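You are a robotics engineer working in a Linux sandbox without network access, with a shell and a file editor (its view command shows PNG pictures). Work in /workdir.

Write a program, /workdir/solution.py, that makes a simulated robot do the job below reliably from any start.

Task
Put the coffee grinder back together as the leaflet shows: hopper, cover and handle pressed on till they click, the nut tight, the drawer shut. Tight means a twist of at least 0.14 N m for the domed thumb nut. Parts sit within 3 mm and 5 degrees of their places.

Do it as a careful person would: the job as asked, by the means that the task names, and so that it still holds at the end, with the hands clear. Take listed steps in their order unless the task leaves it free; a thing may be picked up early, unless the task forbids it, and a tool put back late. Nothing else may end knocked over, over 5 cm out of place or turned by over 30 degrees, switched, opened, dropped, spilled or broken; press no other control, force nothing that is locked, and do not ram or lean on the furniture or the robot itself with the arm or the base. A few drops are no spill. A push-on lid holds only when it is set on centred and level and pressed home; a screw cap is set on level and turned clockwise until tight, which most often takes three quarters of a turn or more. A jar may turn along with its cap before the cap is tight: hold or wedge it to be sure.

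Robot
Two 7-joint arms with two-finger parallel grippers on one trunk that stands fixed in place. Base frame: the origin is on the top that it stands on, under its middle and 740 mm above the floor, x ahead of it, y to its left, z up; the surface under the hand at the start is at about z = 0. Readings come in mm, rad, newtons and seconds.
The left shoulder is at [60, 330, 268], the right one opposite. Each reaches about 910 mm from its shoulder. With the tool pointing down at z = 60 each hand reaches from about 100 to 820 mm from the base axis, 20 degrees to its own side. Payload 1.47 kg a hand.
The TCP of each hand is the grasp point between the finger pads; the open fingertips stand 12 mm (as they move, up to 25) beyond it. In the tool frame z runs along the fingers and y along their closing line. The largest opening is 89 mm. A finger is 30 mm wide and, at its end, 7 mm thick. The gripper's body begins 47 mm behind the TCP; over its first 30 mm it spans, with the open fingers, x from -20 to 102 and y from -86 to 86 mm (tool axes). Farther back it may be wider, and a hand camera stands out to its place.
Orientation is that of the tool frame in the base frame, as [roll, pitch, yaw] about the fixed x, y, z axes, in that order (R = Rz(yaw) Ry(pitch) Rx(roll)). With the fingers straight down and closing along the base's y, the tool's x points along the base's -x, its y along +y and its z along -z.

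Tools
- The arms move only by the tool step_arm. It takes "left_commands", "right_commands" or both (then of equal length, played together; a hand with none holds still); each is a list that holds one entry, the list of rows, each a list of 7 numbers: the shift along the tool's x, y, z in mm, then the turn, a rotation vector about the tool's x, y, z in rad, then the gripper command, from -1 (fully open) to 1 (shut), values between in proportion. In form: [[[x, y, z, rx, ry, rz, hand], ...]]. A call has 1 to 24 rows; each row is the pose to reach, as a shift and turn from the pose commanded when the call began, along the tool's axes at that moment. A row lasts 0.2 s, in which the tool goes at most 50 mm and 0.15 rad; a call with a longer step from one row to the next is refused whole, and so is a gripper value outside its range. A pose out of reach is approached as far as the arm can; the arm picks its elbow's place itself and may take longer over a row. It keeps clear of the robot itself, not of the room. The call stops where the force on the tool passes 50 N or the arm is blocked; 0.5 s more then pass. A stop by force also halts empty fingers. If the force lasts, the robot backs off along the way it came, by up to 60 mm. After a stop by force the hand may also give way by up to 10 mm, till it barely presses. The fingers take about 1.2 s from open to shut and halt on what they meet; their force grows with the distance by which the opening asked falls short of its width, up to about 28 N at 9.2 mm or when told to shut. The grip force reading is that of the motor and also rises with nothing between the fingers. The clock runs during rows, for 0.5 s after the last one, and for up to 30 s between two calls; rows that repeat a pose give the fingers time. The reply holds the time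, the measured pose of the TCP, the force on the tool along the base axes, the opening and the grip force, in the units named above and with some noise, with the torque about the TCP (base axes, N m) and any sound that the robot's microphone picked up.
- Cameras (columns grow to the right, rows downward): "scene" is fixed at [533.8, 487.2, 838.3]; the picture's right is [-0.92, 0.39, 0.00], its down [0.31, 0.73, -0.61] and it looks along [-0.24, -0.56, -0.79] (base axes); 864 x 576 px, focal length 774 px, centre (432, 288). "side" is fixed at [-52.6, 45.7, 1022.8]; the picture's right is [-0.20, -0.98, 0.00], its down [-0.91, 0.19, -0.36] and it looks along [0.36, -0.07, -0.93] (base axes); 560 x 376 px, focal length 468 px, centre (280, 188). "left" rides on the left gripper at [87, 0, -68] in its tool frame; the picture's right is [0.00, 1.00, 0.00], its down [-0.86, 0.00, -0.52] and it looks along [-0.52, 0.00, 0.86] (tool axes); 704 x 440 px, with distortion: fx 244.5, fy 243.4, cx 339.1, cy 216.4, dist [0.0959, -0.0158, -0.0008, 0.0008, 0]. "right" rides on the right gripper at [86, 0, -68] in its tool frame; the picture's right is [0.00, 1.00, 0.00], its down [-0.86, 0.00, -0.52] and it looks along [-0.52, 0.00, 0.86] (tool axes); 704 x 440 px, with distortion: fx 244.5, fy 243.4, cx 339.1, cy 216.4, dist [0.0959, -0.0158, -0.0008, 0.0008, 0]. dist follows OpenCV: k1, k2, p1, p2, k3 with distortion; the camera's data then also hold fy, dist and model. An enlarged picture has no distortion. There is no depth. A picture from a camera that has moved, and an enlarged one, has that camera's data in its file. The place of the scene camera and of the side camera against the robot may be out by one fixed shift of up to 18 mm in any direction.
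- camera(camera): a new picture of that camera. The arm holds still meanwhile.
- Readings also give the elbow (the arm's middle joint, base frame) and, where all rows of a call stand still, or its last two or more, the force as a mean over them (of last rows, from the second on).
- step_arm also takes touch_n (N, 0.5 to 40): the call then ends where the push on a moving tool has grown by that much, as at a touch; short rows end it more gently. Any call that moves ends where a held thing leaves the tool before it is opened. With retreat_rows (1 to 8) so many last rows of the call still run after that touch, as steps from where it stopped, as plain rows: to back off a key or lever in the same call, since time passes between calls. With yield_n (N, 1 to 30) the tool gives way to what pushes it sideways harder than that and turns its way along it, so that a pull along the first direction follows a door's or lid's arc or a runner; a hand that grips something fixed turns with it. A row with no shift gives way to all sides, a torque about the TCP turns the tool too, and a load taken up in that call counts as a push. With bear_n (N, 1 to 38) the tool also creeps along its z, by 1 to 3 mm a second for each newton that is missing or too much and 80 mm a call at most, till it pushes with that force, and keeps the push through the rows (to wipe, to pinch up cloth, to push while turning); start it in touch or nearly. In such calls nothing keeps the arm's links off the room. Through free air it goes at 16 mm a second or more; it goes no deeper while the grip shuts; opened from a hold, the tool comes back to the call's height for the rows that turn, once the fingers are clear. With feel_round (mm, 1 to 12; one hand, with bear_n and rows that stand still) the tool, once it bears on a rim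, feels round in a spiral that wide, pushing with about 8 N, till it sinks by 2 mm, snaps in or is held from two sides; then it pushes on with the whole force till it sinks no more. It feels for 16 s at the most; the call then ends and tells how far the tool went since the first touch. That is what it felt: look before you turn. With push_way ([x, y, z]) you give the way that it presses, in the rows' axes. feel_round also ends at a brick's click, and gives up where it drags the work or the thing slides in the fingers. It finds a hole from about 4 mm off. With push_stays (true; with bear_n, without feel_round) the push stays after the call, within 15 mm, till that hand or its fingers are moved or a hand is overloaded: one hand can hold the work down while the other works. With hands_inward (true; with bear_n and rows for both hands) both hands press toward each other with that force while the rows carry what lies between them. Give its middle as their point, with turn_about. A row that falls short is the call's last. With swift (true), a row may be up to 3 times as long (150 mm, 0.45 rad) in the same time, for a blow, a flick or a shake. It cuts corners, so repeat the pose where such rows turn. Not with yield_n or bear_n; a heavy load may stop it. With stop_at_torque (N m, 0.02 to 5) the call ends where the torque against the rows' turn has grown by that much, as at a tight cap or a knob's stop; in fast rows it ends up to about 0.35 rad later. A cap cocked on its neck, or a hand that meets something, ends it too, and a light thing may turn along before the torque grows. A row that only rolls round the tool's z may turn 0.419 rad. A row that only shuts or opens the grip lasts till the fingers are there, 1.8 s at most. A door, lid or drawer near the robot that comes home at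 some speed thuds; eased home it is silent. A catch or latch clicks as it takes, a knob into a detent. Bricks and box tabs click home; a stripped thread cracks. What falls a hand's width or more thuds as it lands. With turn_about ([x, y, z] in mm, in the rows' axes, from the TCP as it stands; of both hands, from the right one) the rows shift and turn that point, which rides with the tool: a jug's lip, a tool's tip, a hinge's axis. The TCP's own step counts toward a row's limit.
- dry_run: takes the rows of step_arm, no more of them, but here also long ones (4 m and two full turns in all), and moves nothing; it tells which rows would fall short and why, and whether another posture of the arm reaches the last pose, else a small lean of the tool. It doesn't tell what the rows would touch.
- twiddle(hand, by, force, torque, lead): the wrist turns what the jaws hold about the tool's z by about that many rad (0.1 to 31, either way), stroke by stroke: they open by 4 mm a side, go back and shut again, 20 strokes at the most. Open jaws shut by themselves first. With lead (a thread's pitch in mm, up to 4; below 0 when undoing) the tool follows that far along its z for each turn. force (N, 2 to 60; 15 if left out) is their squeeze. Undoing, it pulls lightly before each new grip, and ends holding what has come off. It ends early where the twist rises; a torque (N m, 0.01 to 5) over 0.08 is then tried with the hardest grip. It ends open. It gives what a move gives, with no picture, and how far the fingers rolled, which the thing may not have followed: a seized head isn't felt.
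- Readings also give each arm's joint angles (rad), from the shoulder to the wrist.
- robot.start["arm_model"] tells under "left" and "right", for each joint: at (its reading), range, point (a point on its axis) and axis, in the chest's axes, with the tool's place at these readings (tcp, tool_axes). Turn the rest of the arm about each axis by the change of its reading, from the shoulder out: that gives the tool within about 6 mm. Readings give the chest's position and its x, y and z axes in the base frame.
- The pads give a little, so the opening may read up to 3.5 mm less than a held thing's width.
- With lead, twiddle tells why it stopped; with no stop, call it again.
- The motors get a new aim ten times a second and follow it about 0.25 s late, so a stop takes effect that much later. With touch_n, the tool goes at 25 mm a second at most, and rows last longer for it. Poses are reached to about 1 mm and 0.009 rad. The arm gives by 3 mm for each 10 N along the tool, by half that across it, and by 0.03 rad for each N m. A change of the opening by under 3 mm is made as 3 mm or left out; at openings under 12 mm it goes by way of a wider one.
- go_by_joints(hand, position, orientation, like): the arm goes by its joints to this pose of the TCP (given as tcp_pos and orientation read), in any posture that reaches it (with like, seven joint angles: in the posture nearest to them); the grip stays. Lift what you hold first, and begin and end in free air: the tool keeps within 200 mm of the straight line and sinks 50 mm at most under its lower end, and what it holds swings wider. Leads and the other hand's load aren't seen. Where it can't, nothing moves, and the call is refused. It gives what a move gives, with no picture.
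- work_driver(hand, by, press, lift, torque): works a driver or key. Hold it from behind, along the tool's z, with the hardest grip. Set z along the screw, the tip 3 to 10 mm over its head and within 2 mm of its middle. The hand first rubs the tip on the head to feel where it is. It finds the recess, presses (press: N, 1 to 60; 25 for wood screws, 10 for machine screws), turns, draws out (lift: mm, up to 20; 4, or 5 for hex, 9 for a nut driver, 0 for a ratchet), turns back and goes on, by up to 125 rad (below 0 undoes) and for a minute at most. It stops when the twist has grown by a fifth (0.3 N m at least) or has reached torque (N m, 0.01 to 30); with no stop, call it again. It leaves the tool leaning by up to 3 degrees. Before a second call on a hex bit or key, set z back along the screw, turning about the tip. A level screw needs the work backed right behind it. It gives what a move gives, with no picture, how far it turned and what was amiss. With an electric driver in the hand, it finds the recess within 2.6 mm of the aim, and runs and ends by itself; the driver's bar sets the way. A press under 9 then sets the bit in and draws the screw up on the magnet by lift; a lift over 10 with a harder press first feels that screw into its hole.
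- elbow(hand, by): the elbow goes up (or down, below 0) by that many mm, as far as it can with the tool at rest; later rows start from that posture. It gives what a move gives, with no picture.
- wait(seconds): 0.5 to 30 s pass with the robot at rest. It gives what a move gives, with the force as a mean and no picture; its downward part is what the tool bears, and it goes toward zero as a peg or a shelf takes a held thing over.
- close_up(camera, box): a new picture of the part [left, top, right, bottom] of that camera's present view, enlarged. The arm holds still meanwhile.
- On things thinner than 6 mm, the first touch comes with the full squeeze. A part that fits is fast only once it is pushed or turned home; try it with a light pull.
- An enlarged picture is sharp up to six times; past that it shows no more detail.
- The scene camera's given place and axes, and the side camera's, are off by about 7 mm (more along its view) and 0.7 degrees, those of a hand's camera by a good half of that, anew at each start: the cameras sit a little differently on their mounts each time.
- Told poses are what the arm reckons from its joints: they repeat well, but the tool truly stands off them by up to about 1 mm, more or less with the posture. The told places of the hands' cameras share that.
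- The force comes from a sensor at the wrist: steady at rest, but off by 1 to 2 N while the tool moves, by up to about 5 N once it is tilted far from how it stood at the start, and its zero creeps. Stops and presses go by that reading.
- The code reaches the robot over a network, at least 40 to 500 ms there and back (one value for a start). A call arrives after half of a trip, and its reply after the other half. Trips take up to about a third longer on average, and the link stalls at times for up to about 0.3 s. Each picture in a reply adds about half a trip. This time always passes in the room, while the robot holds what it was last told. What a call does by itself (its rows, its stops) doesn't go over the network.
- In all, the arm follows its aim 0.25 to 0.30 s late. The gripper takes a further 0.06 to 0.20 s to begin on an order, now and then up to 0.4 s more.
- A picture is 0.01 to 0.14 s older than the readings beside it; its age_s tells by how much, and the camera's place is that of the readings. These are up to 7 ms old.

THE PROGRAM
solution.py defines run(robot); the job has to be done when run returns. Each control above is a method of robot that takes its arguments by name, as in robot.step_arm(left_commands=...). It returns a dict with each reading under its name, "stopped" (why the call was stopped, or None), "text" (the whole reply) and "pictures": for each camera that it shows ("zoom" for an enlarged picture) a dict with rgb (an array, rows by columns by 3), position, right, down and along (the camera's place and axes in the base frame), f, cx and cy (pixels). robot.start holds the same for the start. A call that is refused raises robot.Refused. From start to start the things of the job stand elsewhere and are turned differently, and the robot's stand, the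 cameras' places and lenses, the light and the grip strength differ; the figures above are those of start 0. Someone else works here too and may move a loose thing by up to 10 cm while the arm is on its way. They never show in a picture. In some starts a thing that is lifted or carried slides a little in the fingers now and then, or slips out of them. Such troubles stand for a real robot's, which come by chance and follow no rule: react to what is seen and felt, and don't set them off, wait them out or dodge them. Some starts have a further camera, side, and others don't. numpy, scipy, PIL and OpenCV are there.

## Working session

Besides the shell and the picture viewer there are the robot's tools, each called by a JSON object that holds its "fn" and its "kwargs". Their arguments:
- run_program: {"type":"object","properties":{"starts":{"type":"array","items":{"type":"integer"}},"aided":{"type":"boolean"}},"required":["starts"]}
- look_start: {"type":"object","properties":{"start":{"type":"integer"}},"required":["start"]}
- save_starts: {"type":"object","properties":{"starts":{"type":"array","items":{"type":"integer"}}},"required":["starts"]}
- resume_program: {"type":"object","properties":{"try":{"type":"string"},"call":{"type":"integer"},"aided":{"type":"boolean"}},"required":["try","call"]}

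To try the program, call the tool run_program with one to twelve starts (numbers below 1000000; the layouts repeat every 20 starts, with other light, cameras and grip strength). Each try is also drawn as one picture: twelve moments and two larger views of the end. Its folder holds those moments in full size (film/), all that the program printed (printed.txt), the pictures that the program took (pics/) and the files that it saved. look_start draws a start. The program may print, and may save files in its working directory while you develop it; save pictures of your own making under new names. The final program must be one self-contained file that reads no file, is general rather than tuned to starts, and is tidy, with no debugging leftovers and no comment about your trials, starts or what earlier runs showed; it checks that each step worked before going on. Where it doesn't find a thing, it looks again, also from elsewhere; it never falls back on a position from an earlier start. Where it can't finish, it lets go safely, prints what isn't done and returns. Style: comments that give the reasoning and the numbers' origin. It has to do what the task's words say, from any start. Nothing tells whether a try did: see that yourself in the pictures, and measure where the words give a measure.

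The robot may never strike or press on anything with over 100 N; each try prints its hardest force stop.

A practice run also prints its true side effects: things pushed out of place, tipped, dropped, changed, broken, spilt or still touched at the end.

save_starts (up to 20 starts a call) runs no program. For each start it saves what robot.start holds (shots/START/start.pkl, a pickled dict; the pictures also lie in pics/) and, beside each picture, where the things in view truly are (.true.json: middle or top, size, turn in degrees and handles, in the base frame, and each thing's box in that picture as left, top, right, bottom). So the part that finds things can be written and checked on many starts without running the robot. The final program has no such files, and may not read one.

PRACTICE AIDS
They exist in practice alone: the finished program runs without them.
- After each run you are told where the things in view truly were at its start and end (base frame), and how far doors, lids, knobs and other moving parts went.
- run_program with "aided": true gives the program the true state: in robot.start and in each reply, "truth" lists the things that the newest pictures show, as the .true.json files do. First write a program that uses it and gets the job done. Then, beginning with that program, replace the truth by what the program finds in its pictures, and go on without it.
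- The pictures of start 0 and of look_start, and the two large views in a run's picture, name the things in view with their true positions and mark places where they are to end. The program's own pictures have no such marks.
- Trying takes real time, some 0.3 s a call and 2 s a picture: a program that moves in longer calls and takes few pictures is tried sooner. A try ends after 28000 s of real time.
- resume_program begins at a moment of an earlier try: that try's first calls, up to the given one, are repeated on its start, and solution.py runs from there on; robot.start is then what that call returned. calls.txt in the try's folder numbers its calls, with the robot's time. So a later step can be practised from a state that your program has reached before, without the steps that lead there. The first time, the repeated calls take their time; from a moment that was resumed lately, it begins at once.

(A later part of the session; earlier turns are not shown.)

```bash
cd /workdir; cat dev/p1_*.py dev/p2_*.py dev/p3_*.py
```

```text
import itertools
import math

import cv2
import numpy as np
from scipy.spatial import cKDTree
from scipy.spatial.transform import Rotation

# ============================================================================
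# Poses: 4 x 4 matrices, in mm and rad
# ============================================================================

X, Y, Z = np.eye(3)


def shift(*v):
    T = np.eye(4)
    T[:3, 3] = v[0] if len(v) == 1 else v
    return T


def turn(vector):
    T = np.eye(4)
    T[:3, :3] = cv2.Rodrigues(np.asarray(vector, float))[0]
    return T


def inv(T):
    out = np.eye(4)
    out[:3, :3] = T[:3, :3].T
    out[:3, 3] = -T[:3, :3].T @ T[:3, 3]
    return out


def apply(T, points):
    return np.asarray(points) @ T[:3, :3].T + T[:3, 3]


def rotvec(T):
    return Rotation.from_matrix(T[:3, :3]).as_rotvec()


def norm(v):
    return np.linalg.norm(v, axis=-1)


def about(point, vector):
    """A turn about an axis through a point."""
    return shift(point) @ turn(vector) @ shift(-np.asarray(point, float))


def swing(a, b):
    """The rotation vector of the shortest turn from direction a to b."""
    axis = np.cross(a, b)
    if norm(axis) < 1e-9:
        return np.zeros(3) if a @ b > 0 else math.pi * np.cross(a, X if abs(a[0]) < 0.9 else Y)
    return axis / norm(axis) * math.atan2(norm(axis), a @ b)


def between(A, B, share):
    T = A @ turn(share * rotvec(inv(A) @ B))
    T[:3, 3] = A[:3, 3] + share * (B[:3, 3] - A[:3, 3])
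    return T


def tilt_of(T):
    return math.acos(np.clip(T[2, 2], -1, 1))


def yaw_of(T):
    return math.atan2(T[1, 0], T[0, 0])


def wrap(angle):
    return (angle + math.pi) % (2 * math.pi) - math.pi


def circle(n):
    a = (np.arange(n) + 0.5) * 2 * math.pi / n
    return np.column_stack([np.cos(a), np.sin(a), np.zeros(n)])


def spaced(a, b, step):
    n = max(1, round(float(norm(np.subtract(b, a))) / step))
    return np.add(a, np.outer((np.arange(n) + 0.5) / n, np.subtract(b, a)))


# ============================================================================
# Shapes: unions of boxes and turned solids
# ============================================================================

class Box:
    def __init__(self, x, y, z):
        self.lo, self.hi = np.sort(np.array([x, y, z], float), axis=1).T

    def distance(self, P):
        """Signed distance, below zero inside."""
        d = np.maximum(self.lo - P, P - self.hi)
        return norm(np.maximum(d, 0)) + np.minimum(d.max(-1), 0)

    def hides(self, P, eye):
        ray = eye - P
        ray = np.where(np.abs(ray) < 1e-9, 1e-9, ray)
        a, b = (self.lo + 0.1 - P) / ray, (self.hi - 0.1 - P) / ray
        return np.maximum(np.minimum(a, b).max(1), 0) < np.minimum(np.maximum(a, b).min(1), 1)

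    def corners(self):
        return np.array(list(itertools.product(*zip(self.lo, self.hi))))

    def surface(self, step):
        axes = [np.linspace(a, b, 2 + int((b - a) / step)) for a, b in zip(self.lo, self.hi)]
        P = np.stack(np.meshgrid(*axes), -1).reshape(-1, 3)
        return P[self.distance(P) > -1e-6]

    def lines(self):
        return [(a, b) for a, b in itertools.combinations(self.corners(), 2) if np.sum(a != b) == 1]


class Lathe:
    """A closed (radius, height) outline, counter-clockwise, turned about the z axis of frame."""

    def __init__(self, outline, frame=np.eye(4)):
        self.a = np.array(outline, float)
        self.b = np.roll(self.a, -1, 0)
        along = self.b - self.a
        self.normal = np.column_stack([along[:, 1], -along[:, 0]]) / norm(along)[:, None]
        self.frame, self.back = frame, inv(frame)

    def distance(self, P):
        P = apply(self.back, P)
        q = np.stack([norm(P[:, :2]), P[:, 2]], -1)[:, None] - self.a
        e = self.b - self.a
        d = norm(q - e * np.clip((q * e).sum(-1) / (e * e).sum(-1), 0, 1)[..., None])
        level = (q[..., 1] >= 0) != (q[..., 1] >= e[:, 1])
        crossed = level & ((e[:, 0] * q[..., 1] - e[:, 1] * q[..., 0]) * e[:, 1] > 0)
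        return d[:, self.a[:, 0] + self.b[:, 0] > 0].min(1) * np.where(crossed.sum(1) % 2, -1, 1)

    def hides(self, P, eye):
        """Whether the ray to the eye crosses one of the cones or flat rings of the surface."""
        P = apply(self.back, P)
        D = apply(self.back, eye) - P
        D /= norm(D)[:, None]
        hidden = np.zeros(len(P), bool)
        with np.errstate(all="ignore"):
            for (r0, z0), (r1, z1) in zip(self.a, self.b):
                if z0 == z1:
                    t = (z0 - P[:, 2]) / D[:, 2]
                    r = norm(P[:, :2] + t[:, None] * D[:, :2])
                    hidden |= (t > 0.3) & ((r - r0) * (r - r1) < 0)
                elif r0 + r1 > 0:
                    k = (r1 - r0) / (z1 - z0)
                    r, dr = r0 + k * (P[:, 2] - z0), k * D[:, 2]
                    a = (D[:, :2] ** 2).sum(1) - dr ** 2
                    b = (P[:, :2] * D[:, :2]).sum(1) - r * dr
                    root = np.sqrt(b * b - a * ((P[:, :2] ** 2).sum(1) - r ** 2))
                    for t in ((-b - root) / a, (-b + root) / a):
                        z = P[:, 2] + t * D[:, 2]
                        hidden |= (t > 0.3) & ((z - z0) * (z - z1) < 0)
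        return hidden

    def rings(self, rows, step):
        """Points round the axis for each (radius, height), their outward directions and rows."""
        out = [circle(max(8, round(2 * math.pi * r / step))) for r, _ in rows]
        row = np.repeat(np.arange(len(rows)), [len(c) for c in out])
        out = np.vstack(out)
        return out * rows[row, :1] + rows[row, 1:] * Z, out, row

    def surface(self, step):
        rows = [self.a] + [spaced(a, b, step) for a, b in zip(self.a, self.b) if a[0] + b[0] > 0]
        return apply(self.frame, self.rings(np.vstack(rows), step)[0])

    def edges(self, eye, step):
        """Creases (bends of over 35 degrees) and the outline as seen from the eye."""
        eye = apply(self.back, eye)
        P, out, row = self.rings(self.a, step)
        faces = [((out * n[:, :1] + n[:, 1:] * Z) * (eye - P)).sum(1) > 0
                 for n in (self.normal[row], self.normal[row - 1])]
        crease = (self.normal[row] * self.normal[row - 1]).sum(1) < 0.82
        keep = (self.a[row, 0] > 0) & ((faces[0] != faces[1]) | (crease & faces[0]))
        points, tangents = [P[keep]], [np.cross(Z, out[keep])]
        for a, b, n in zip(self.a, self.b, self.normal):
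            if n[0] > 0.05 and norm(eye[:2]) > 0:
                c = (n[0] * a[0] - n[1] * (eye[2] - a[1])) / (n[0] * norm(eye[:2]))
                for side in (-1, 1) if abs(c) < 1 else ():
                    angle = math.atan2(eye[1], eye[0]) + side * math.acos(c)
                    way = np.array([math.cos(angle), math.sin(angle), 0])
                    p, q = way * a[0] + a[1] * Z, way * b[0] + b[1] * Z
                    points.append(spaced(p, q, step))
                    tangents.append(np.tile((q - p) / norm(q - p), (len(points[-1]), 1)))
        return apply(self.frame, np.vstack(points)), np.vstack(tangents) @ self.frame[:3, :3].T


class Shape:
    """Solids, and further visible lines (marks: polylines). Edges are sampled every step mm."""

    def __init__(self, solids, step=2.0, marks=()):
        self.solids, self.step = solids, step
        self.lathes = [s for s in solids if isinstance(s, Lathe)]
        points, tangents = [np.zeros((0, 3))], [np.zeros((0, 3))]
        for a, b in [line for s in solids if isinstance(s, Box) for line in s.lines()]:
            P, t = spaced(a, b, step), (b - a) / norm(b - a)
            # A box's edge shows where one or three of the four quarters round it are solid.
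            u, v = np.roll(t, 1), np.roll(t, 2)
            solid = sum((self.distance(P + 0.2 * (i * u + j * v)) < 0).astype(int)
                        for i in (-1, 1) for j in (-1, 1))
            points.append(P[solid % 2 == 1])
            tangents.append(np.tile(t, (len(points[-1]), 1)))
        for mark in marks:
            for a, b in zip(np.array(mark[:-1], float), np.array(mark[1:], float)):
                points.append(spaced(a, b, step))
                tangents.append(np.tile((b - a) / norm(b - a), (len(points[-1]), 1)))
        self.points, self.tangents = np.vstack(points), np.vstack(tangents)
        self.cloud = np.vstack([s.surface(max(step, 2.5)) for s in solids])
        self.middle = (self.cloud.min(0) + self.cloud.max(0)) / 2
        self.radius = norm(self.cloud - self.middle).max()

    def distance(self, P):
        return np.min([s.distance(P) for s in self.solids], 0)

    def hides(self, P, eye):
        return np.any([s.hides(P, eye) for s in self.solids], 0)

    def edges(self, eye):
        """Points and directions of the edges that an eye at this place sees."""
        found = [(self.points, self.tangents)] + [s.edges(eye, self.step) for s in self.lathes]
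        P, T = (np.vstack(part) for part in zip(*found))
        sight = (eye - P) / norm(eye - P)[:, None]
        keep = ~self.hides(P, eye) & (np.abs((sight * T).sum(1)) < 0.94)
        return P[keep], T[keep]


def ring_mark(radius, z, n=40):
    points = circle(n) * radius + z * Z
    return np.vstack([points, points[:1]])


def square_mark(half, z):
    return [(half * i, half * j, z) for i, j in ((1, 1), (-1, 1), (-1, -1), (1, -1), (1, 1))]


# ----------------------------------------------------------------------------
# The grinder's parts, measured in enlarged pictures. Each has its origin in
# the middle of its underside, z up as it is built in.
# ----------------------------------------------------------------------------

# The drawer's opening faces -x.
HOUSING = Shape([Box((-62, 62), (-62, 62), (0, 8)), Box((-59, 59), (-59, 59), (85.3, 95)),
                 Box((-52, 52), (36.3, 52), (8, 85.3)), Box((-52, 52), (-52, -36.3), (8, 85.3)),
                 Box((-52, 52), (-36.3, 36.3), (45.1, 85.3)), Box((44, 52), (-36.3, 36.3), (8, 45.1))],
                step=4, marks=[ring_mark(21.2, 95)])
# It slides in along +x; the origin lies under the back of its front panel.
DRAWER = Shape([Box((0, 93), (-34.5, 34.5), (0, 3.7)), Box((89.3, 93), (-34.5, 34.5), (0, 35)),
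                Box((0, 93), (30.8, 34.5), (0, 35)), Box((0, 93), (-34.5, -30.8), (0, 35)),
                Box((-6, 0), (-39.8, 39.8), (0, 38)),
                Lathe([(0, 0), (5, 0), (7.9, 11), (7.9, 14), (5, 17.7), (0, 17.7)],
                      shift(-6, 0, 18.5) @ turn(-math.pi / 2 * Y))], step=3)
RING = Shape([Lathe([(14.7, 0), (19.4, 0), (20.5, 2), (20.5, 22), (26.1, 22), (26.1, 32), (18.6, 32),
                     (14.7, 27.6)])])
SPINDLE = Shape([Lathe([(0, 0), (2.5, 0), (2.5, 8), (8, 8), (13.5, 20), (6, 50), (3.95, 50), (3.95, 128.8),
                        (0, 128.8)]),
                 Box((-2.75, 2.75), (-2.75, 2.75), (128.8, 141)),
                 Lathe([(0, 141), (2.45, 141), (2.45, 151), (1.6, 152.3), (0, 152.3)])], step=1.5)
HOPPER = Shape([Lathe([(28, 0), (30.7, 0), (30.7, 9.5), (39.9, 20.5), (45.4, 33.2), (46.1, 34), (46.1, 43.1),
                       (43, 43.1), (43, 35), (37.2, 21.7), (28, 10.6)])], step=3)
COVER = Shape([Lathe([(4.5, 0), (42.3, 0), (42.3, 5.3), (46.3, 5.3), (41.8, 12), (29.8, 19.5), (13.3, 23.9),
                      (12.1, 37), (4.5, 37)])], step=2.5)
COLLAR = Shape([Lathe([(4.5, 0), (14.85, 0), (14.85, 8.2), (4.5, 8.2)])], step=1.2)
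WASHER = Shape([Lathe([(4.8, 0), (11.05, 0), (11.05, 4), (4.8, 4)])], step=1.2)
# The origin lies under the square hole; the arm runs along +x to the handle's pin.
CRANK_PIN = 76.3
CRANK = Shape([Box((-10.1, 10.1), (-10.1, 10.1), (0, 14.2)), Box((10.1, 84.3), (-6, 6), (0, 7)),
               Lathe([(0, 7), (2.9, 7), (2.9, 22.5), (1.9, 24), (0, 24)], shift(CRANK_PIN, 0, 0))],
              step=1.5, marks=[square_mark(3.13, 14.2), square_mark(3.13, 0)])
NUT = Shape([Lathe([(2.6, 0), (10.8, 0), (10.8, 11.9), (7.9, 18.1), (0, 19), (0, 12), (2.6, 12)])], step=1.2)
HANDLE = Shape([Lathe([(3, 0), (9, 0), (14, 19), (14.5, 25), (11, 32), (0, 34.3), (0, 17), (3, 17)])],
               step=1.5)

# What is fixed to the work board, from the housing's place: the battens round the housing, the
# spindle's holder, and the rests for the crank, the washer and the collar.
FIXTURES = Shape([Box((63.5 * s, 74 * s), (-45, 45), (0, 7)) for s in (1, -1)]
                 + [Box((-45, 45), (63.5 * s, 74 * s), (0, 7)) for s in (1, -1)]
                 + [Lathe([(14.7, 0), (19.5, 0), (19.5, 31), (14.7, 31)], shift(55, -125, 0))]
                 + [Box((-57, -37), (y - 3.5, y + 3.5), (0, 8)) for y in (-128, -194)]
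                 + [Box((-12, 2), (-203, -187), (0, 8)), Box((46, 64), (-204, -186), (0, 6))], step=3)

# ----------------------------------------------------------------------------
# The gripper in its tool frame, from the data sheet and from side views
# ----------------------------------------------------------------------------

WIDEST = 89.0
PALM = [Box((-26, 26), (-52, 52), (-90, -47)), Box((-40, 38), (-53, 53), (-185, -90)),
        Box((-64, -38), (-19, 19), (-119, -78)),                # the box on its back
        Box((68, 104), (-14, 14), (-88, -48)), Box((30, 80), (-8, 8), (-124, -82))]  # camera, strut


def tip_z(gap):
    """How far the fingertips stand beyond the TCP: they ride on links of 55 mm."""
    return math.sqrt(55 ** 2 - (gap / 2 - 8.6) ** 2) - 30


def fingers(gap):
    """Boxes round the two pads, then round their backs and links."""
    y, z = gap / 2, tip_z(gap)
    one = [(15, y, y + 6.5, z - 38, z), (9, y + 6, y + 13, z - 40, z - 7),
           (15, min(y + 2, 18), y + 17, -47, z - 35), (8, y + 10, y + 30, -70, z - 42),
           (8, y + 30, y + 52 - 10 * gap / WIDEST, -80, z - 55)]
    return [Box((-x, x), (s * y0, s * y1), (z0, z1)) for x, y0, y1, z0, z1 in one for s in (1, -1)]


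# ============================================================================
# Pictures, and fitting a shape's edges to them
# ============================================================================

def frame_of(picture):
    u, _, v = np.linalg.svd(np.column_stack([picture[k] for k in ("right", "down", "along")]))
    T = shift(picture["position"])
    T[:3, :3] = u @ v
    return T


class Mount:
    """Where the hand camera sits in the tool frame: as told, and as it truly does."""

    def __init__(self, told):
        self.told, self.true = told, told


def clearness(gx, gy, nx, ny):
    """How clearly (0 to 1) colour gradients show an edge with this normal, and their size along it.
    A gradient of 0.025 a pixel, about that of the bench's wood grain, counts half."""
    across = norm(gx * nx + gy * ny)
    return np.maximum(across - 1.5 * norm(gy * nx - gx * ny), 0) / (across + 0.025), across


class View:
    """An enlarged picture of the hand camera (these have no distortion), aimed at a point."""

    def __init__(self, picture, mount, gap, aim):
        self.rgb, self.mount = picture["rgb"], mount
        self.focal = np.array([picture["f"], picture.get("fy", picture["f"])])
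        self.centre = np.array([picture["cx"], picture["cy"]]) - 0.5
        self.size = np.array(self.rgb.shape[1::-1])
        self.tool = frame_of(picture) @ inv(mount.told)
        self.fingers = [Box(*zip(b.lo - 2, b.hi + 2)) for b in fingers(gap) + PALM[:1]]
        self.slopes = {}
        self.scale = self.pixels_per_mm(aim)

    @property
    def camera(self):
        return self.tool @ self.mount.true

    def project(self, P, camera=None):
        P = apply(inv(self.camera if camera is None else camera), P)
        return P[..., :2] / np.maximum(P[..., 2:], 1) * self.focal + self.centre

    def shows(self, P, others=()):
        """Which points are in the picture and not behind the fingers or other (shape, pose)s."""
        u = self.project(P)
        seen = np.all((u > 2) & (u < self.size - 3), 1)
        eye = self.camera[:3, 3]
        for solid, T in [(box, self.tool) for box in self.fingers] + list(others):
            seen[seen] = ~solid.hides(apply(inv(T), P[seen]), apply(inv(T), eye))
        return seen

    def pixels_per_mm(self, point):
        C = self.camera
        return self.focal[0] / max((point - C[:3, 3]) @ C[:3, 2], 20)

    def slope(self, level):
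        """Colour gradients, halved in size level times. Logarithms make them independent of the
        light; colour counts double against brightness, so that shadows count for less."""
        if level not in self.slopes:
            image = np.log(self.rgb.astype(np.float32) + 20)
            grey = image.mean(2, keepdims=True)
            image = grey + 2 * (image - grey)
            for _ in range(level):
                image = cv2.pyrDown(image)
            image = cv2.GaussianBlur(image, (0, 0), 0.8 if level else 1.1)
            self.slopes[level] = [cv2.Sobel(image, -1, *d, scale=1 / 8) for d in ((1, 0), (0, 1))]
        return self.slopes[level]

    def edge_strength(self, u, normal, offsets, level):
        """How clearly (0 to 1) an edge runs across each normal, at each offset along it."""
        at = ((u[:, None] + normal[:, None] * offsets[:, None]) / 2 ** level).astype(np.float32)
        gx, gy = (cv2.remap(g, at, None, cv2.INTER_LINEAR) for g in self.slope(level))
        return clearness(gx, gy, normal[:, 0, None, None], normal[:, 1, None, None])


class Contour:
    """A shape's visible edge points in some views, with the edges that the pictures show
    within reach (mm) on either side of them."""

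    SAMPLES = 41

    def __init__(self, shape, T, views, reach, others):
        self.reach = reach
        self.offsets = np.linspace(-reach, reach, self.SAMPLES)
        self.pivot = apply(T, shape.middle)
        tables = []
        for view in views:
            C = view.camera
            P, tangent = shape.edges(apply(inv(T), C[:3, 3]))
            P, tangent = apply(T, P), tangent @ T[:3, :3].T
            seen = view.shows(P, others)
            P, tangent = P[seen], tangent[seen]
            if len(P) < 5:
                continue
            u = view.project(P)
            along = view.project(P + 0.1 * tangent) - u
            normal = along[:, ::-1] * [1, -1] / norm(along)[:, None]
            scale = view.pixels_per_mm(self.pivot)
            # How far (mm) each point moves along its normal as it moves along the base's axes,
            # as the part turns about its middle, and as the camera shifts and turns on its mount.
            way = np.column_stack([((view.project(P + 0.1 * a) - u) * normal).sum(1)
                                   for a in (X, Y, Z)]) / (0.1 * scale)
            moves = np.hstack([way, np.cross(P - self.pivot, way),
                               -way @ C[:3, :3], -np.cross(P - C[:3, 3], way) @ C[:3, :3]])
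            level = int(np.clip(math.log2(scale * max(reach / 16, 0.22)) + 0.5, 0, 3))
            tables.append((moves, *view.edge_strength(u, normal, self.offsets * scale, level)))
        self.count = sum(len(t[0]) for t in tables)
        if self.count:
            self.moves, self.strength, self.slope = (np.vstack(t) for t in zip(*tables))

    def peaks(self):
        """The offset and clearness of each sample that is the crest of an edge."""
        a, b, c = self.slope[:, :-2], self.slope[:, 1:-1], self.slope[:, 2:]
        crest = (b > a) & (b >= c)
        between_samples = np.where(crest, (a - c) / np.minimum(2 * (a - 2 * b + c), -1e-9), 0)
        step = self.offsets[1] - self.offsets[0]
        return self.offsets[1:-1] + between_samples * step, self.strength[:, 1:-1] * crest

    def sweep(self, freedom, rng):
        """The best of many random moves, drawn ever closer round the best so far. The columns of
        freedom are the likely moves, one standard deviation each."""
        pick = slice(None, None, self.count // 350 + 1)
        step = self.offsets[1] - self.offsets[0]
        moves = (self.moves[pick] @ freedom / step).astype(np.float32)
        table = self.strength[pick] - self.strength[pick].mean(1, keepdims=True)
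        table[:, [0, -1]] = 0
        rows = np.arange(len(table)) * self.SAMPLES
        best = np.zeros((1, freedom.shape[1]))
        for spread, blur in ((1.0, 2.0), (0.45, 1.3), (0.2, 0.8), (0.08, 0.5)):
            smooth = cv2.GaussianBlur(table, (13, 1), blur).ravel()
            tries = best[rng.integers(len(best), size=2500)]
            tries = np.vstack([best, tries + spread * rng.standard_normal(tries.shape)])
            at = np.clip(tries.astype(np.float32) @ moves.T + self.SAMPLES / 2, 0, self.SAMPLES - 1)
            merit = smooth[at.astype(int) + rows].mean(1) - 0.002 * (tries ** 2).sum(1)
            best = tries[np.argsort(-merit)[:25]]
        return freedom @ best[0]

    def settle(self, freedom, widths):
        """Least squares on the nearest crests; those further off than a width count for little."""
        offsets, clear = self.peaks()
        A, x = self.moves @ freedom, np.zeros(freedom.shape[1])
        for width in widths:
            weight = clear * np.exp(-0.5 * ((offsets - (A @ x)[:, None]) / width) ** 2)
            total = weight.sum(1)
            aim = (weight * offsets).sum(1) / (total + 1e-9)
            w = total / (total + 0.15)
            x = np.linalg.solve(A.T @ (A * w[:, None]) + 0.3 * np.eye(len(x)), A.T @ (w * aim))
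        return freedom @ x

    def support(self, width):
        """The mean clearness of the edges on the contour, less what chance would give."""
        offsets, clear = self.peaks()
        def near(centre):
            return (clear * np.exp(-0.5 * ((offsets - centre) / width) ** 2)).max(1).mean()
        return near(0) - np.mean([near(s * self.reach) for s in (-0.75, -0.55, 0.55, 0.75)])


def freedom_of(shifts=(), turns=(), mount=(0, 0)):
    """Columns of likely moves: shifts and turns of the part (base frame), and of the camera."""
    columns = [np.r_[v, np.zeros(9)] for v in shifts] + [np.r_[0, 0, 0, v, np.zeros(6)] for v in turns]
    columns += [np.eye(12)[6 + i] * mount[i // 3] for i in range(6) if mount[i // 3]]
    return np.array(columns).T


def fit(shape, T, views, freedom, reach, others=(), finest=1.5):
    """Moves the pose T (and the camera's mount, if it is free) till the shape's edges lie on
    those of the pictures. Gives the pose and its support, which is about 0 for a chance fit."""
    rng = np.random.default_rng(0)
    first = reach
    while True:
        contour = Contour(shape, T, views, reach, others)
        if contour.count < 20:
            return T, 0.0
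        if reach > 1.01 * finest:
            move = contour.sweep(freedom * reach / first, rng)
        else:
            move = contour.settle(freedom, reach * np.array([0.4, 0.3, 0.2, 0.15, 0.15]))
        T = shift(move[:3]) @ about(contour.pivot, move[3:6]) @ T
        views[0].mount.true = views[0].mount.true @ shift(move[6:9]) @ turn(move[9:])
        if reach <= 1.01 * finest:
            contour = Contour(shape, T, views, finest, others)
            return T, contour.support(finest / 5) if contour.count >= 20 else 0.0
        reach = max(reach / 2.2, finest)
```

```bash
cd /workdir; cat dev/p4_*.py
```

```text
# ============================================================================
# The arm, the room that it moves in, and its motions
# ============================================================================

DOWN = np.diag([-1.0, 1.0, -1.0, 1.0])  # fingers straight down, closing along y
BOARD_TOP = 10.0
LINK_RADIUS = 68
PALM_CLOUD = np.vstack([b.surface(14) for b in PALM])


class Trouble(Exception):
    """A step did not go as planned."""


class Chain:
    """One arm's kinematics, from the arm model in the start's readings."""

    def __init__(self, start, side):
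        model = start["arm_model"][side]
        chest = shift(start["chest position"])
        chest[:3, :3] = np.array(start["chest axes"]).T
        self.at, self.range = np.array(model["at"]), np.array(model["range"])
        self.points = apply(chest, model["point"])
        self.axes = np.array(model["axis"]) @ chest[:3, :3].T
        self.axes /= norm(self.axes)[:, None]
        tool = shift(model["tcp"])
        tool[:3, :3] = Rotation.from_matrix(np.array(model["tool_axes"]).T).as_matrix()
        self.tool = chest @ tool
        self.mirror = 1 if side == "right" else -1

    def forward(self, q):
        """The tool's pose, and a point on and the direction of each joint's axis."""
        R, p = np.eye(3), np.zeros(3)
        points, axes = np.empty((7, 3)), np.empty((7, 3))
        for i, angle in enumerate(q - self.at):
            points[i], axes[i] = R @ self.points[i] + p, R @ self.axes[i]
            R = R @ cv2.Rodrigues(self.axes[i] * angle)[0]
            p = points[i] - R @ self.points[i]
        T = shift(p)
        T[:3, :3] = R
        return T @ self.tool, points, axes

    def solve(self, T, seed=None):
        """Joint angles with the elbow up, as the arm itself holds it, or None. Poses near a
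        stretched arm, a straight wrist or the end of the last joint's range count as out of reach."""
        reach = T[:3, 3] - 247 * T[:3, 2] - self.points[1]
        if norm(reach) > 730:
            return None
        if seed is None:
            seed = np.array([self.mirror * math.atan2(reach[1], reach[0]), 0.3, 0.15, 1.6, 0, 1.3, 0])
            seed[6] = self.mirror * yaw_of(inv(self.forward(seed)[0]) @ T)
        q = np.array(seed, float)
        for _ in range(30):
            now, points, axes = self.forward(q)
            error = np.r_[T[:3, 3] - now[:3, 3], 200 * rotvec(T @ inv(now)), 100 * (0.15 - q[2])]
            if norm(error) < 0.5:
                q[6] = wrap(q[6])
                ok = 0.6 < q[3] < 3.08 and 0.2 < q[5] < 2.75 and abs(q[6]) < 2.85 and abs(q[4]) < 2.1
                return q if ok else None
            J = np.vstack([np.cross(axes, now[:3, 3] - points).T, 200 * axes.T, 100 * np.eye(7)[2]])
            step = np.linalg.solve(J.T @ J + 30 * np.eye(7), J.T @ error)
            q += step * min(1, 0.5 / np.abs(step).max())
        return None

    def links(self, q):
        """Centres of balls of LINK_RADIUS that hold the upper arm (the first three), the elbow,
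        the forearm and the wrist (the last three)."""
        T, points, axes = self.forward(q)
        bend = points[6] - 97 * T[:3, 2]
        return np.vstack([points[1] + np.outer((0.35, 0.6, 0.85), points[2] - points[1]),
                          points[3] + 25 * axes[3], points[3] - 25 * axes[3],
                          spaced(points[3], points[4], 45), points[4], bend, (bend + points[6]) / 2])


def joint_line(a, b, step):
    """Joint angles from a to b, so close that no joint moves the hand by more than step mm."""
    n = math.ceil(max(np.abs(b - a) * [700, 700, 400, 500, 250, 250, 110]) / step + 1e-6)
    return [a + (b - a) * (i + 1) / n for i in range(n)]


def hand_points(tool, gap):
    return apply(tool, np.vstack([PALM_CLOUD] + [b.corners() for b in fingers(gap)]))


class Room:
    """What is known to be where. The furniture is given from the housing, which is wedged on
    its work board; all sizes are measured in the pictures and rounded outward."""

    BOARD = Box((-205, 95), (-235, 235), (-10, 0))
    FURNITURE = [Box((-262, 400), (-425, -380), (-800, 960)),  # the bench's side wall
                 Box((285, 400), (-425, 650), (-10, 960)),     # its back wall
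                 Box((-355, 400), (-425, 650), (945, 1050)),   # its roof
                 Box((-45, 200), (330, 560), (-10, 115)),      # laundry on its left end
                 Box((-350, -70), (-450, -410), (420, 715)),   # the towel behind the side wall
                 Box((-675, 0), (-440, -410), (690, 1500)),    # the towel's rail and its hanger
                 Box((-1500, -850), (-1500, 650), (0, 1500)),  # the rest of the yard is left alone
                 Box((-1500, 400), (-1500, -820), (0, 1500))]
    LEAFLET_FOOT, LEAFLET_SLOPE = 108.0, 0.70                  # x of its foot, and dx/dz
    # The robot's own camera post and feet, in the base frame.
    POST = [Box((-150, 100), (-45, 45), (0, 130)), Box((-150, 55), (-35, 35), (0, 900))]
    FEET = [Box((-10, 130), (260, 400), (0, 330)), Box((-10, 130), (-400, -260), (0, 330))]

    def __init__(self):
        self.bench = None  # the housing's place, without its slight turn
        self.things = {}   # name: (shape, pose)

    def ground(self, P):
        """The height of the board or of the bench's top under each point."""
        q = P[..., :2] - self.bench[:2, 3]
        on = np.all((q > self.BOARD.lo[:2]) & (q < self.BOARD.hi[:2]), -1)
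        return self.bench[2, 3] - np.where(on, 0, BOARD_TOP)

    def to_furniture(self, P, clear_of_feet=slice(None)):
        distances = [box.distance(P) for box in self.POST] + [box.distance(P[clear_of_feet]) for box in self.FEET]
        if self.bench is None:
            # Till the bench's place is known, the hand keeps to the space in front of the robot.
            distances += [620 - P[:, 0], 330 + P[:, 1]]
        else:
            q = apply(inv(self.bench), P)
            distances += [box.distance(q) for box in self.FURNITURE]
            leaflet = self.LEAFLET_FOOT + self.LEAFLET_SLOPE * (q[:, 2] + BOARD_TOP) - q[:, 0]
            distances.append(np.max([leaflet / math.hypot(1, self.LEAFLET_SLOPE), q[:, 1] - 190, -385 - q[:, 1]], 0))
        return min(d.min() for d in distances)

    def to_ground(self, P):
        if self.bench is None:
            return P[:, 2].min() - 150
        q = apply(inv(self.bench), P)
        return min(self.BOARD.distance(q).min(), q[:, 2].min() + BOARD_TOP)

    def others(self, *names):
        return [thing for name, thing in self.things.items() if name not in names]


class Obstacles:
    """The room with some things and the other arm in it, ready for many questions of distance."""

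    def __init__(self, room, things, other_hand=None):
        self.room = room
        far = np.array([[0, 0, -1e4]])
        clouds = [far] + [apply(T, shape.cloud) for shape, T in things]
        self.other_arm = far
        if other_hand:
            self.other_arm = other_hand.chain.links(other_hand.q)
            clouds.append(apply(other_hand.T, np.vstack([b.surface(8) for b in PALM + fingers(other_hand.gap)])))
        self.cloud = np.vstack(clouds)
        self.tree = cKDTree(self.cloud)

    def to_solids(self, P):
        """The distance of some points from the furniture and from the other arm."""
        return min(self.room.to_furniture(P), norm(P[:, None] - self.other_arm).min() - LINK_RADIUS)

    def to_things(self, tool, boxes):
        """The distance (up to 30) from boxes in the tool frame to the things."""
        P = apply(inv(tool), self.cloud)
        P = P[np.all((P > (-94, -120, -215)) & (P < (134, 120, 55)), 1)]
        least = 30
        for box in boxes:
            near = P[np.all((P > box.lo - least) & (P < box.hi + least), 1)]
            if len(near):
                least = min(least, box.distance(near).min())
        return least

    def to_hand(self, tool, gap):
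        return min(self.to_things(tool, fingers(gap) + PALM), self.to_solids(hand_points(tool, gap)[::2]))

    def to_load(self, P):
        return min(self.tree.query(P, distance_upper_bound=50)[0].min(), self.to_solids(P[::4]), 50)

    def to_links(self, centres):
        return min(self.tree.query(centres, distance_upper_bound=120)[0].min(),
                   self.room.to_furniture(centres, slice(3, None)),
                   norm(centres[:, None] - self.other_arm).min() - LINK_RADIUS) - LINK_RADIUS


class Hand:
    """One hand. Rows are reckoned from the measured pose, so that errors don't add up."""

    def __init__(self, robot, side, room):
        self.robot, self.side, self.room = robot, side, room
        self.chain = Chain(robot.start, side)
        self.other = None
        self.asked_gap = WIDEST
        self.load = None  # the shape that it holds, and its pose in the tool frame
        self.sounds = []
        self.read(robot.start)
        self.mount = Mount(inv(self.T) @ frame_of(robot.start["pictures"][side]))

    def obstacles(self, *skip):
        return Obstacles(self.room, self.room.others(*skip), self.other)

    # ---- Motions along given lines

    def read(self, reply):
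        self.T = shift(reply[self.side + "_tcp_pos"])
        self.T[:3, :3] = Rotation.from_euler("xyz", reply[self.side + "_orientation"]).as_matrix()
        self.q = np.array(reply[self.side + "_joint angles"])
        self.gap = reply[self.side + "_finger_gap"]
        self.force = np.array(reply[self.side + "_ft_force"])
        if reply.get("heard"):
            self.sounds.append(str(reply["heard"]))
        return reply

    def stopped(self, reply):
        """Takes in a reply, and tells why the move was stopped. A part that is lost is trouble."""
        why = self.read(reply)["stopped"]
        if why and "left the tool" in why and self.load:
            self.load = None
            raise Trouble("it slipped out of the fingers")
        return why

    def play(self, poses, touch=None):
        """Runs through the poses. With touch (N), tells whether such a push ended the move."""
        grip = float(np.clip(1 - 2 * self.asked_gap / WIDEST, -1, 1))
        base = self.T
        for i in range(0, len(poses), 24):
            steps = [inv(base) @ T for T in poses[i:i + 24]]
            rows = [[*map(float, T[:3, 3]), *map(float, rotvec(T)), grip] for T in steps]
            why = self.stopped(self.robot.step_arm(**{self.side + "_commands": [rows]},
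                                                   **{"touch_n": touch} if touch else {}))
            base = base @ steps[-1]
            if why and "left the tool" in why:
                return self.line(poses[-1], 10, touch=touch)
            if why and not touch:
                raise Trouble(why)
            if why:
                return True
        return False

    def line(self, T, step=30.0, rest=1, touch=None):
        n = math.ceil(max(norm(T[:3, 3] - self.T[:3, 3]) / step, norm(rotvec(inv(self.T) @ T)) / 0.12, 1))
        return self.play([between(self.T, T, (i + 1) / n) for i in range(n)] + [T] * rest, touch)

    def settle(self, T, step=10.0):
        """The arm stops up to 1 mm off its aim; small further moves take that out."""
        for _ in range(4):
            if norm(self.T[:3, 3] - T[:3, 3]) < 0.25 and norm(rotvec(inv(self.T) @ T)) < 0.004:
                break
            self.line(T, step)

    def set_gap(self, gap):
        self.asked_gap = float(np.clip(gap, 0, WIDEST))
        self.play([self.T])
        self.play([self.T] * 2)

    def resting_force(self):
        self.stopped(self.robot.wait(seconds=0.5))
        return self.force

    # ---- Motions through free air

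    def clearance(self, obstacles, q):
        """How far the arm and its load are from things and furniture, and from the ground."""
        T = self.chain.forward(q)[0]
        near = min(obstacles.to_hand(T, self.gap), obstacles.to_links(self.chain.links(q)))
        low = self.room.to_ground(hand_points(T, self.gap))
        if self.load:
            points = apply(T @ self.load[1], self.load[0].cloud[::3])
            near, low = min(near, obstacles.to_load(points)), min(low, self.room.to_ground(points))
        return np.array([near, low])

    def strain(self, tool, gap, obstacles, least=1.5):
        """A cost for bent joints and lack of room at a pose; infinite if it can't be taken."""
        q = self.chain.solve(tool)
        if q is None or self.room.to_ground(hand_points(tool, gap)) < 0.3:
            return math.inf
        room = min(obstacles.to_hand(tool, gap), obstacles.to_links(self.chain.links(q)))
        return 0.15 * abs(q[6]) + abs(q[4]) + 6 / (room + 1) if room > least else math.inf

    @staticmethod
    def needed(q, margin, ends):
        """Near the ends of a way, the arm needs only as much room as the ends have."""
        return np.min([margin] + [room - 1.5 + 30 * np.abs(q - end).max() for end, room in ends], 0)

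    def route(self, goal, obstacles):
        """Joint angles along a way to the goal that keeps clear of everything: straight in joint
        space if that will do, else over higher places at its ends or nearer the shoulder."""
        start = self.chain.solve(self.T, self.q)
        if start is None or np.abs(start - self.q).max() > 0.7:
            return None

        def above(q):
            T = self.chain.forward(q)[0]
            inward = (self.chain.points[1] - T[:3, 3]) * [1, 1, 0]
            yield q
            for up, back in ((50, 0), (110, 0), (60, 60), (180, 0), (130, 70), (250, 0),
                             (220, 110), (120, 170), (230, 230)):
                via = self.chain.solve(shift(up * Z + back * inward / norm(inward)) @ T, q)
                if via is not None and abs(via[6] - q[6]) < 2:
                    yield via

        known = {}

        def clear(a, b, margin):
            key = a.tobytes(), b.tobytes(), margin
            if key not in known:
                steps = joint_line(a, b, 16)
                known[key] = all(np.all(self.clearance(obstacles, q) >= self.needed(q, margin, ends))
                                 for q in steps[2::4] + steps[::4] + steps[1::2])
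            return known[key]

        ends = [(q, self.clearance(obstacles, q)) for q in (start, goal)]
        ways = [(start, a, b, goal) for a, b in itertools.product(above(start), above(goal))]
        ways.sort(key=lambda way: sum(len(joint_line(a, b, 5)) for a, b in zip(way, way[1:])))
        # Loose parts may be moved unseen, so ways that pass above all of them come first.
        for margin in ((22, 65), (10, 30)):
            for way in ways:
                legs = [(a, b) for a, b in zip(way, way[1:]) if a is not b]
                if all(clear(a, b, margin) for a, b in legs):
                    return [q for a, b in legs for q in joint_line(a, b, 450)]
        return None

    def random_route(self, goal, obstacles):
        """A way found by growing random trees from both ends till they meet, then cut short.
        The wrist and the hand also keep clear of their own upper arm."""
        rng = np.random.default_rng(0)
        weight = np.array([5, 5, 3, 4, 2, 2, 0.7])

        def room(q):
            T, links = self.chain.forward(q)[0], self.chain.links(q)
            wrist = np.vstack([links[-3:], apply(T, [-30 * Z, -110 * Z])])
            return np.r_[self.clearance(obstacles, q), links[:, 2].min() - LINK_RADIUS,
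                         norm(wrist[:, None] - links[:4]).min() - 2 * LINK_RADIUS]

        def advance(a, b):
            for q in joint_line(a, b, 22):
                if np.any(room(q) < self.needed(q, (20, 65, 80, 20), ends)):
                    return a, False
                a = q
            return b, True

        def grow(tree, aim, most):
            nearest = int(norm((np.array([q for q, _ in tree]) - aim) * weight).argmin())
            a = tree[nearest][0]
            q, there = advance(a, a + (aim - a) * min(1, most / (norm((aim - a) * weight) + 1e-9)))
            if q is not a:
                tree.append((q, nearest))
            return there

        def branch(tree):
            i = len(tree) - 1
            while i is not None:
                q, i = tree[i]
                yield q

        ends = [(q, room(q)) for q in (self.q, goal)]
        trees = [[(q, None)] for q, _ in ends]
        low, high = self.chain.range.T + [[0.12], [-0.12]]
        for attempt in range(2000):
            one, other = trees[::1 if attempt % 2 else -1]
            aim = self.q + rng.random() * (goal - self.q) + 0.8 * rng.standard_normal(7)
            grow(one, np.clip(aim, low, high), 3)
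            if grow(other, one[-1][0], math.inf):
                way = list(branch(trees[0]))[::-1] + list(branch(trees[1]))[1:]
                for _ in range(60):
                    i, j = sorted(rng.integers(len(way), size=2))
                    if j > i + 1 and advance(way[i], way[j])[1]:
                        del way[i + 1:j]
                return [q for a, b in zip(way, way[1:]) for q in joint_line(a, b, 300)]
        return None

    def swing_to(self, q):
        """One leg by the joints. Where the robot refuses that, rows follow the same way."""
        T = self.chain.forward(q)[0]
        angles = Rotation.from_matrix(T[:3, :3]).as_euler("xyz")
        try:
            why = self.stopped(self.robot.go_by_joints(
                hand=self.side, position=T[:3, 3].tolist(), orientation=angles.tolist(), like=q.tolist()))
            if why:
                raise Trouble(why)
        except self.robot.Refused:
            poses = [self.T]
            for via in joint_line(self.q, q, 25):
                pose = self.chain.forward(via)[0]
                n = math.ceil(max(norm(pose[:3, 3] - poses[-1][:3, 3]) / 45,
                                  norm(rotvec(inv(pose) @ poses[-1])) / 0.14, 1))
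                poses += [between(poses[-1], pose, (i + 1) / n) for i in range(n)]
            self.play(poses[1:] + [poses[-1]])

    def travel(self, T):
        """Goes to a pose through free air."""
        goal, obstacles = self.chain.solve(T), self.obstacles()
        way = goal is not None and (self.route(goal, obstacles) or self.random_route(goal, obstacles))
        if not way:
            raise Trouble("there is no free way for the arm")
        for q in way:
            self.swing_to(q)
        if 2 < norm(self.T[:3, 3] - T[:3, 3]) < 40:
            self.line(T)
        if norm(self.T[:3, 3] - T[:3, 3]) > 6:
            raise Trouble("the arm fell short")

    # ---- The hand's camera

    def look(self, point, half):
        """An enlarged picture of what lies within half mm of a point."""
        lens = self.robot.start["pictures"][self.side]
        p = apply(inv(self.T @ self.mount.true), point)
        p[2] = max(p[2], 30)
        size = np.array(lens["rgb"].shape[1::-1])
        # Past six times an enlarged picture gains no detail.
        box = size / 2 * np.clip(half * lens["f"] * norm(p) / p[2] ** 2 / (size[1] / 2), 1 / 6, 1)
        centre = np.clip(p[:2] / p[2] * lens["f"] + (lens["cx"], lens["cy"]), box, size - box)
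        reply = self.robot.close_up(camera=self.side, box=[int(v) for v in (*centre - box, *centre + box)])
        return View(reply["pictures"]["zoom"], self.mount, self.gap, point)

    def look_round(self, point, half, distance, count, steep=0.0, hidden_by=()):
        """Pictures of a point from several sides, with the point above the fingers in each. They
        are taken from at least this steeply above (sine), and past the things that could hide it."""
        options, obstacles = [], self.obstacles()
        targets = point + np.vstack([np.zeros(3), 0.25 * half * circle(6)])
        for yaw, (lean, off), far in itertools.product(
                np.arange(12) * math.pi / 6, ((0.5, 0.08), (0.25, 0.08), (0, 0.08), (0, 0.35), (-0.25, 0.08),
                                              (-0.25, 0.35), (-0.5, 0.35)), (1, 1.4)):
            T = turn(yaw * Z) @ DOWN @ turn(lean * Y)
            camera = T @ self.mount.true
            back = camera[:3, :3] @ (math.sin(off) * Y - math.cos(off) * Z)
            eye = point + far * distance * back
            T[:3, 3] = eye - camera[:3, 3]
            q = self.chain.solve(T) if back[2] > steep else None
            if q is not None:
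                hidden = np.any([np.zeros(len(targets))] + [shape.hides(apply(inv(P), targets), apply(inv(P), eye))
                                                            for shape, P in hidden_by], 0)
                options.append((10 * hidden.mean() + 6 * (far - 1), T, q, back))
        views, ways = [], []

        def cost(option):
            own, _, q, back = option
            alike = max([0] + [back @ way - 0.65 for way in ways])
            return own + 20 * alike + 0.5 * norm((q - self.q) * [2, 2, 0, 2, 1, 1, 0.6])

        while options and len(views) < count:
            options.sort(key=cost)
            _, T, q, back = options.pop(0)
            if np.all(self.clearance(obstacles, q) > (16, 50)):
                self.travel(T)
                views.append(self.look(point, half))
                ways.append(back)
        return views
```

```bash
cd /workdir; cat dev/p4b_*.py dev/p5_*.py
```

```text
# ============================================================================
# Searching the bench for a part
# ============================================================================

class Survey:
    """Wide views of a patch of the bench, prepared for trying a shape at every place in it."""

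    GRID, TILE, POINTS, BINS = 4.0, 20, 64, 8
    outlines = {}

    def __init__(self, views, low, high):
        self.views = views
        xs, ys = (np.arange(a, b, self.GRID) for a, b in zip(low, high))
        self.xy = np.stack(np.meshgrid(xs, ys, indexing="ij"), -1).reshape(-1, 2)
        cells = np.stack(np.meshgrid(np.arange(len(xs)), np.arange(len(ys)), indexing="ij"), -1) // self.TILE
        tile = (cells @ [1000, 1]).ravel()
        self.tiles = [np.flatnonzero(tile == t) for t in np.unique(tile)]
        self.maps = [self.edge_maps(view) for view in views]

    def edge_maps(self, view):
        """For each direction, how much clearer than round about an edge runs within 2.5 mm."""
        level = int(np.clip(math.log2(view.scale / 1.1), 0, 3))
        gx, gy = view.slope(level)
        scale = view.scale / 2 ** level
        size = 2 * round(2.2 * scale) + 1
        maps = []
        for angle in np.arange(self.BINS) * math.pi / self.BINS:
            clear = clearness(gx, gy, math.cos(angle), math.sin(angle))[0]
            clear = cv2.dilate(clear, cv2.getStructuringElement(cv2.MORPH_ELLIPSE, (size, size)))
            clear = cv2.GaussianBlur(clear, (0, 0), scale) - cv2.blur(clear, (round(25 * scale),) * 2)
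            clear[[0, -1]] = clear[:, [0, -1]] = 0
            maps.append(clear)
        return np.array(maps), level

    def outline(self, shape, way):
        """Some of the shape's edge points as seen from a direction; kept for each 10 degrees."""
        key = shape, tuple(np.round(6 * way / norm(way)))
        if key not in self.outlines:
            P, tangent = shape.edges(shape.middle + 330 * np.array(key[1]) / norm(key[1]))
            pick = np.linspace(0, len(P) - 1, self.POINTS).astype(int)
            self.outlines[key] = P[pick] - shape.middle, tangent[pick]
        return self.outlines[key]

    def scores(self, shape, R, middles, seen):
        """The match for the shape turned by R with its middle at each place; seen tells for each
        view which places it shows."""
        total = np.zeros(len(middles))
        for view, (maps, level), shown in zip(self.views, self.maps, seen):
            if not shown.any():
                continue
            back, eye = inv(view.camera), view.camera[:3, 3]
            height, width = maps.shape[1:]
            lens = np.eye(3)
            lens[:2] = np.column_stack([np.diag(view.focal), view.centre + 0.5]) / 2 ** level
            for tile in self.tiles:
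                tile = tile[shown[tile]]
                if not len(tile):
                    continue
                centre = middles[tile].mean(0)
                P, tangent = self.outline(shape, (eye - centre) @ R)
                P, tangent = P @ (lens @ back[:3, :3] @ R).T, tangent @ (lens @ back[:3, :3] @ R).T
                A = apply(back, middles[tile]) @ lens.T
                at = A.mean(0) + P
                along = tangent[:, :2] * at[:, 2:] - at[:, :2] * tangent[:, 2:]
                bins = np.round(np.arctan2(along[:, 0], -along[:, 1]) / math.pi * self.BINS).astype(np.int32)
                u, v, w = (a[:, None] + p for a, p in zip(A.T.astype(np.float32), P.T.astype(np.float32)))
                u, v = np.clip(u / w, 0, width - 1).astype(np.int32), np.clip(v / w, 0, height - 1).astype(np.int32)
                total[tile] += maps.ravel().take((bins % self.BINS * height + v) * width + u).mean(1)
        # Where few views see a place, a good match may be luck.
        return total / (seen.sum(0) + 1.0)

    def candidates(self, shape, stances, others, count):
        """The best few poses that lie apart. A stance is an orientation, and the height of the
        shape's lowest point at each place (NaN where it can't stand like that)."""
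        places = np.column_stack([self.xy, np.full(len(self.xy), BOARD_TOP + min(shape.middle[2], 25))])
        seen = np.array([view.shows(places, others) for view in self.views])
        for other, T in others:
            seen &= other.distance(apply(inv(T), places)) > 3
        found = []
        for R, lowest in stances:
            possible = ~np.isnan(lowest)
            rise = -((shape.cloud - shape.middle) @ R[2]).min()
            middles = np.column_stack([self.xy, np.nan_to_num(lowest) + rise])
            scores = self.scores(shape, R, middles, seen & possible)
            for _ in range(count):
                best = scores.argmax()
                T = shift(middles[best])
                T[:3, :3] = R
                found.append((scores[best], T @ shift(-shape.middle)))
                scores[norm(self.xy - self.xy[best]) < 20] = 0
        kept = []
        for score, T in sorted(found, key=lambda f: -f[0]):
            if all(norm(apply(T, shape.middle) - apply(K, shape.middle)) > 14
                   or norm(rotvec(inv(K) @ T)) > 0.6 for _, K in kept):
                kept.append((score, T))
                if len(kept) == count:
                    break
        return kept

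    def stances(self, room, part, thorough):
        """The ways in which a part may stand: on the ground, on the fixtures or astride the board's
        edge; if thorough, also tipped over or propped up by anything."""
        shape, beyond = part.shape, self.xy - room.bench[:2, 3]
        beyond = np.column_stack([beyond - room.BOARD.hi[:2], room.BOARD.lo[:2] - beyond])
        at_edge = (beyond.max(1) > -12) & (beyond.max(1) < 0.6 * shape.radius)
        ground = room.ground(self.xy)
        fixtures = cKDTree(apply(room.bench, FIXTURES.cloud)[:, :2]).query(self.xy)[0] < 0.5 * shape.radius + 3
        for down in part.rests if thorough else part.rests[:1]:
            turns = 1 if part.round and abs(down[2]) > 0.99 else int(np.clip(shape.radius, 16, 44))
            for yaw in np.arange(turns) * 2 * math.pi / turns:
                R = (turn(yaw * Z) @ turn(swing(down, -Z)))[:3, :3]
                yield R, ground
                if shape.radius < 50:
                    yield R, np.where(fixtures, ground + 7.5, np.nan)
                if down[2] > -0.99:
                    continue
                for side, way in enumerate((X, Y, -X, -Y)):
                    for tilt in (0.2, 0.35) if part.round else (0.17,):
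                        yield (turn(tilt * np.cross(Z, way))[:3, :3] @ R,
                               np.where(at_edge & (beyond.argmax(1) == side), ground.min(), np.nan))
                if thorough:
                    for tilt in 0.35 * circle(8) if part.round else (0.7 * X, -0.7 * X, 0.22 * Y, -0.22 * Y):
                        yield R @ turn(tilt)[:3, :3], ground


# ============================================================================
# How the parts can be gripped, how they can lie, and where they belong
# ============================================================================

class Pinch:
    """Where the pads can close on a part: the middle of the contact, the closing line, the width
    there, and how far below the middle (above it, if negative) the pads may reach."""

    def __init__(self, point, closing, width, past, cost=0.0, leans=np.arange(-15, 16) * 0.2):
        self.point, self.closing = np.array(point, float), np.array(closing, float)
        self.width, self.past, self.cost, self.leans = width, past, cost, leans

    def axes(self, lean):
        """The tool's orientation in the part's frame, leaning about the closing line."""
        T, along = np.eye(4), -Z if abs(self.closing[2]) < 0.5 else X
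        T[:3, :3] = np.column_stack([np.cross(self.closing, along), self.closing, along])
        return T @ turn(lean * Y)


class Grip:
    """The tool's pose in a part's frame when it is shut on a pinch. The contact lies as far
    inside the pads (30 mm wide) as the ground and the part allow."""

    ACROSS, FROM_TIP = (a.ravel() for a in np.meshgrid(np.arange(-14, 14.5, 0.5), np.arange(0.5, 13.1, 0.25)))

    def __init__(self, pinch, lean, down, height):
        T = pinch.axes(lean)
        inside = np.minimum(self.FROM_TIP, (15 - np.abs(self.ACROSS)) / 1.5) - 0.01 * np.abs(self.ACROSS)
        for way, most in ((down, height - 0.7), (-Z * np.sign(pinch.past), abs(pinch.past))):
            x, _, z = way @ T[:3, :3]
            if z > 0.3:
                inside = np.where(15 * abs(x) - self.ACROSS * x + self.FROM_TIP * z <= most, inside, 0)
        best = inside.argmax()
        self.pose = shift(pinch.point) @ T @ shift(-self.ACROSS[best], 0, self.FROM_TIP[best] - tip_z(pinch.width))
        self.width, self.gap = pinch.width, min(pinch.width + 16, WIDEST)
        self.lean = math.acos(np.clip(-T[2, 2], -1, 1))
        slant = math.acos(np.clip(down @ T[:3, 2], -1, 1))
        self.cost = pinch.cost + 2 * slant + 2 * self.lean + 2 / max(inside[best], 1e-6)


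def round_pinches(height, width, past, cost=0.0):
    return [Pinch(height * Z, way, width, past, cost) for way in circle(24) @ turn(math.pi / 24 * Z)[:3, :3]]


def flat_pinches(point, way, width, past, cost=0.0):
    return [Pinch(point, s * way, width, past, cost) for s in (1, -1)]


def tipped(*degrees):
    return [(math.sin(math.radians(d)), 0, -math.cos(math.radians(d))) for d in degrees]


class Part:
    """rests: the directions in its own frame that can point down as it lies (from its outline and
    centre of mass), the handiest first. home: its place from the housing, as the leaflet shows."""

    def __init__(self, shape, pinches, rests, home, round=True):
        self.shape, self.pinches, self.home, self.round = shape, pinches, home, round
        self.rests = [np.array(down) / norm(down) for down in rests]


CRANK_WAY = turn(-math.pi / 2 * Z)  # the leaflet shows the crank on the drawer's right
SPINDLE_TIP = 152.3

# In the order of size, in which they are searched for.
PARTS = {
    # The hopper is too wide for the jaws; a pad's corner fits the inside of its rim.
    "hopper": Part(HOPPER, [Pinch(44.5 * way + 39 * Z, s * way, 3.1, 4.4, 0, (0.5, -0.5, 0.8, -0.8))
                            for way in circle(24) for s in (1, -1)] + round_pinches(4.75, 61.4, -4, 4),
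                   tipped(0, 65, 180), shift(0, 0, 95)),
    "cover": Part(COVER, round_pinches(31, 25, 5) + round_pinches(2.6, 84.6, -2, 6),
                  tipped(0, 140, 180), shift(0, 0, 131)),
    "drawer": Part(DRAWER, flat_pinches((20, 0, 22), Y, 69, 13) + flat_pinches((40, 0, 22), Y, 69, 13, 2)
                   + flat_pinches((20, 0, 17.5), Z, 35, 50, 4),
                   [-Z, X, (0.06, 1, 0), (0.06, -1, 0), (0.03, 0, 1)], shift(-52, 0, 10), round=False),
    "spindle": Part(SPINDLE, round_pinches(116, 7.9, 12) + round_pinches(70, 7.9, 12, 3),
                    tipped(94), shift(0, 0, 53) @ CRANK_WAY),
    "ring": Part(RING, round_pinches(27, 52.2, 2.5) + round_pinches(27, 52.2, 15, 3),
                 tipped(0, 74, 180), shift(0, 0, 73)),
    "crank": Part(CRANK, flat_pinches((0, 0, 7), Y, 20.2, 5) + flat_pinches((0, 0, 10.8), X, 20.2, 3, 2)
                  + flat_pinches((30, 0, 3.5), Y, 12, 2.8, 1.5) + flat_pinches((CRANK_PIN, 0, 15.5), X, 5.8, 7, 5)
                  + [Pinch((CRANK_PIN, 0, 15.5), way, 5.8, 7, 6) for way in circle(12) if abs(way[0]) > 0.5],
                  [-Z, (0.06, 1, 0), (0.06, -1, 0), (-0.12, 0, 1)], shift(0, 0, 180.2) @ CRANK_WAY, round=False),
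    "collar": Part(COLLAR, round_pinches(4.1, 29.7, 3.1), tipped(0, 90), shift(0, 0, 168)),
    "handle": Part(HANDLE, round_pinches(23, 29, 10), tipped(0, 76, 116, 168),
                   CRANK_WAY @ shift(CRANK_PIN, 0, 187.2)),
    "washer": Part(WASHER, round_pinches(2, 22.1, 1.3), tipped(0), shift(0, 0, 176.2)),
    "nut": Part(NUT, round_pinches(6, 21.6, 4), tipped(0, 90, 115, 174), shift(0, 0, 194.4)),
}
```

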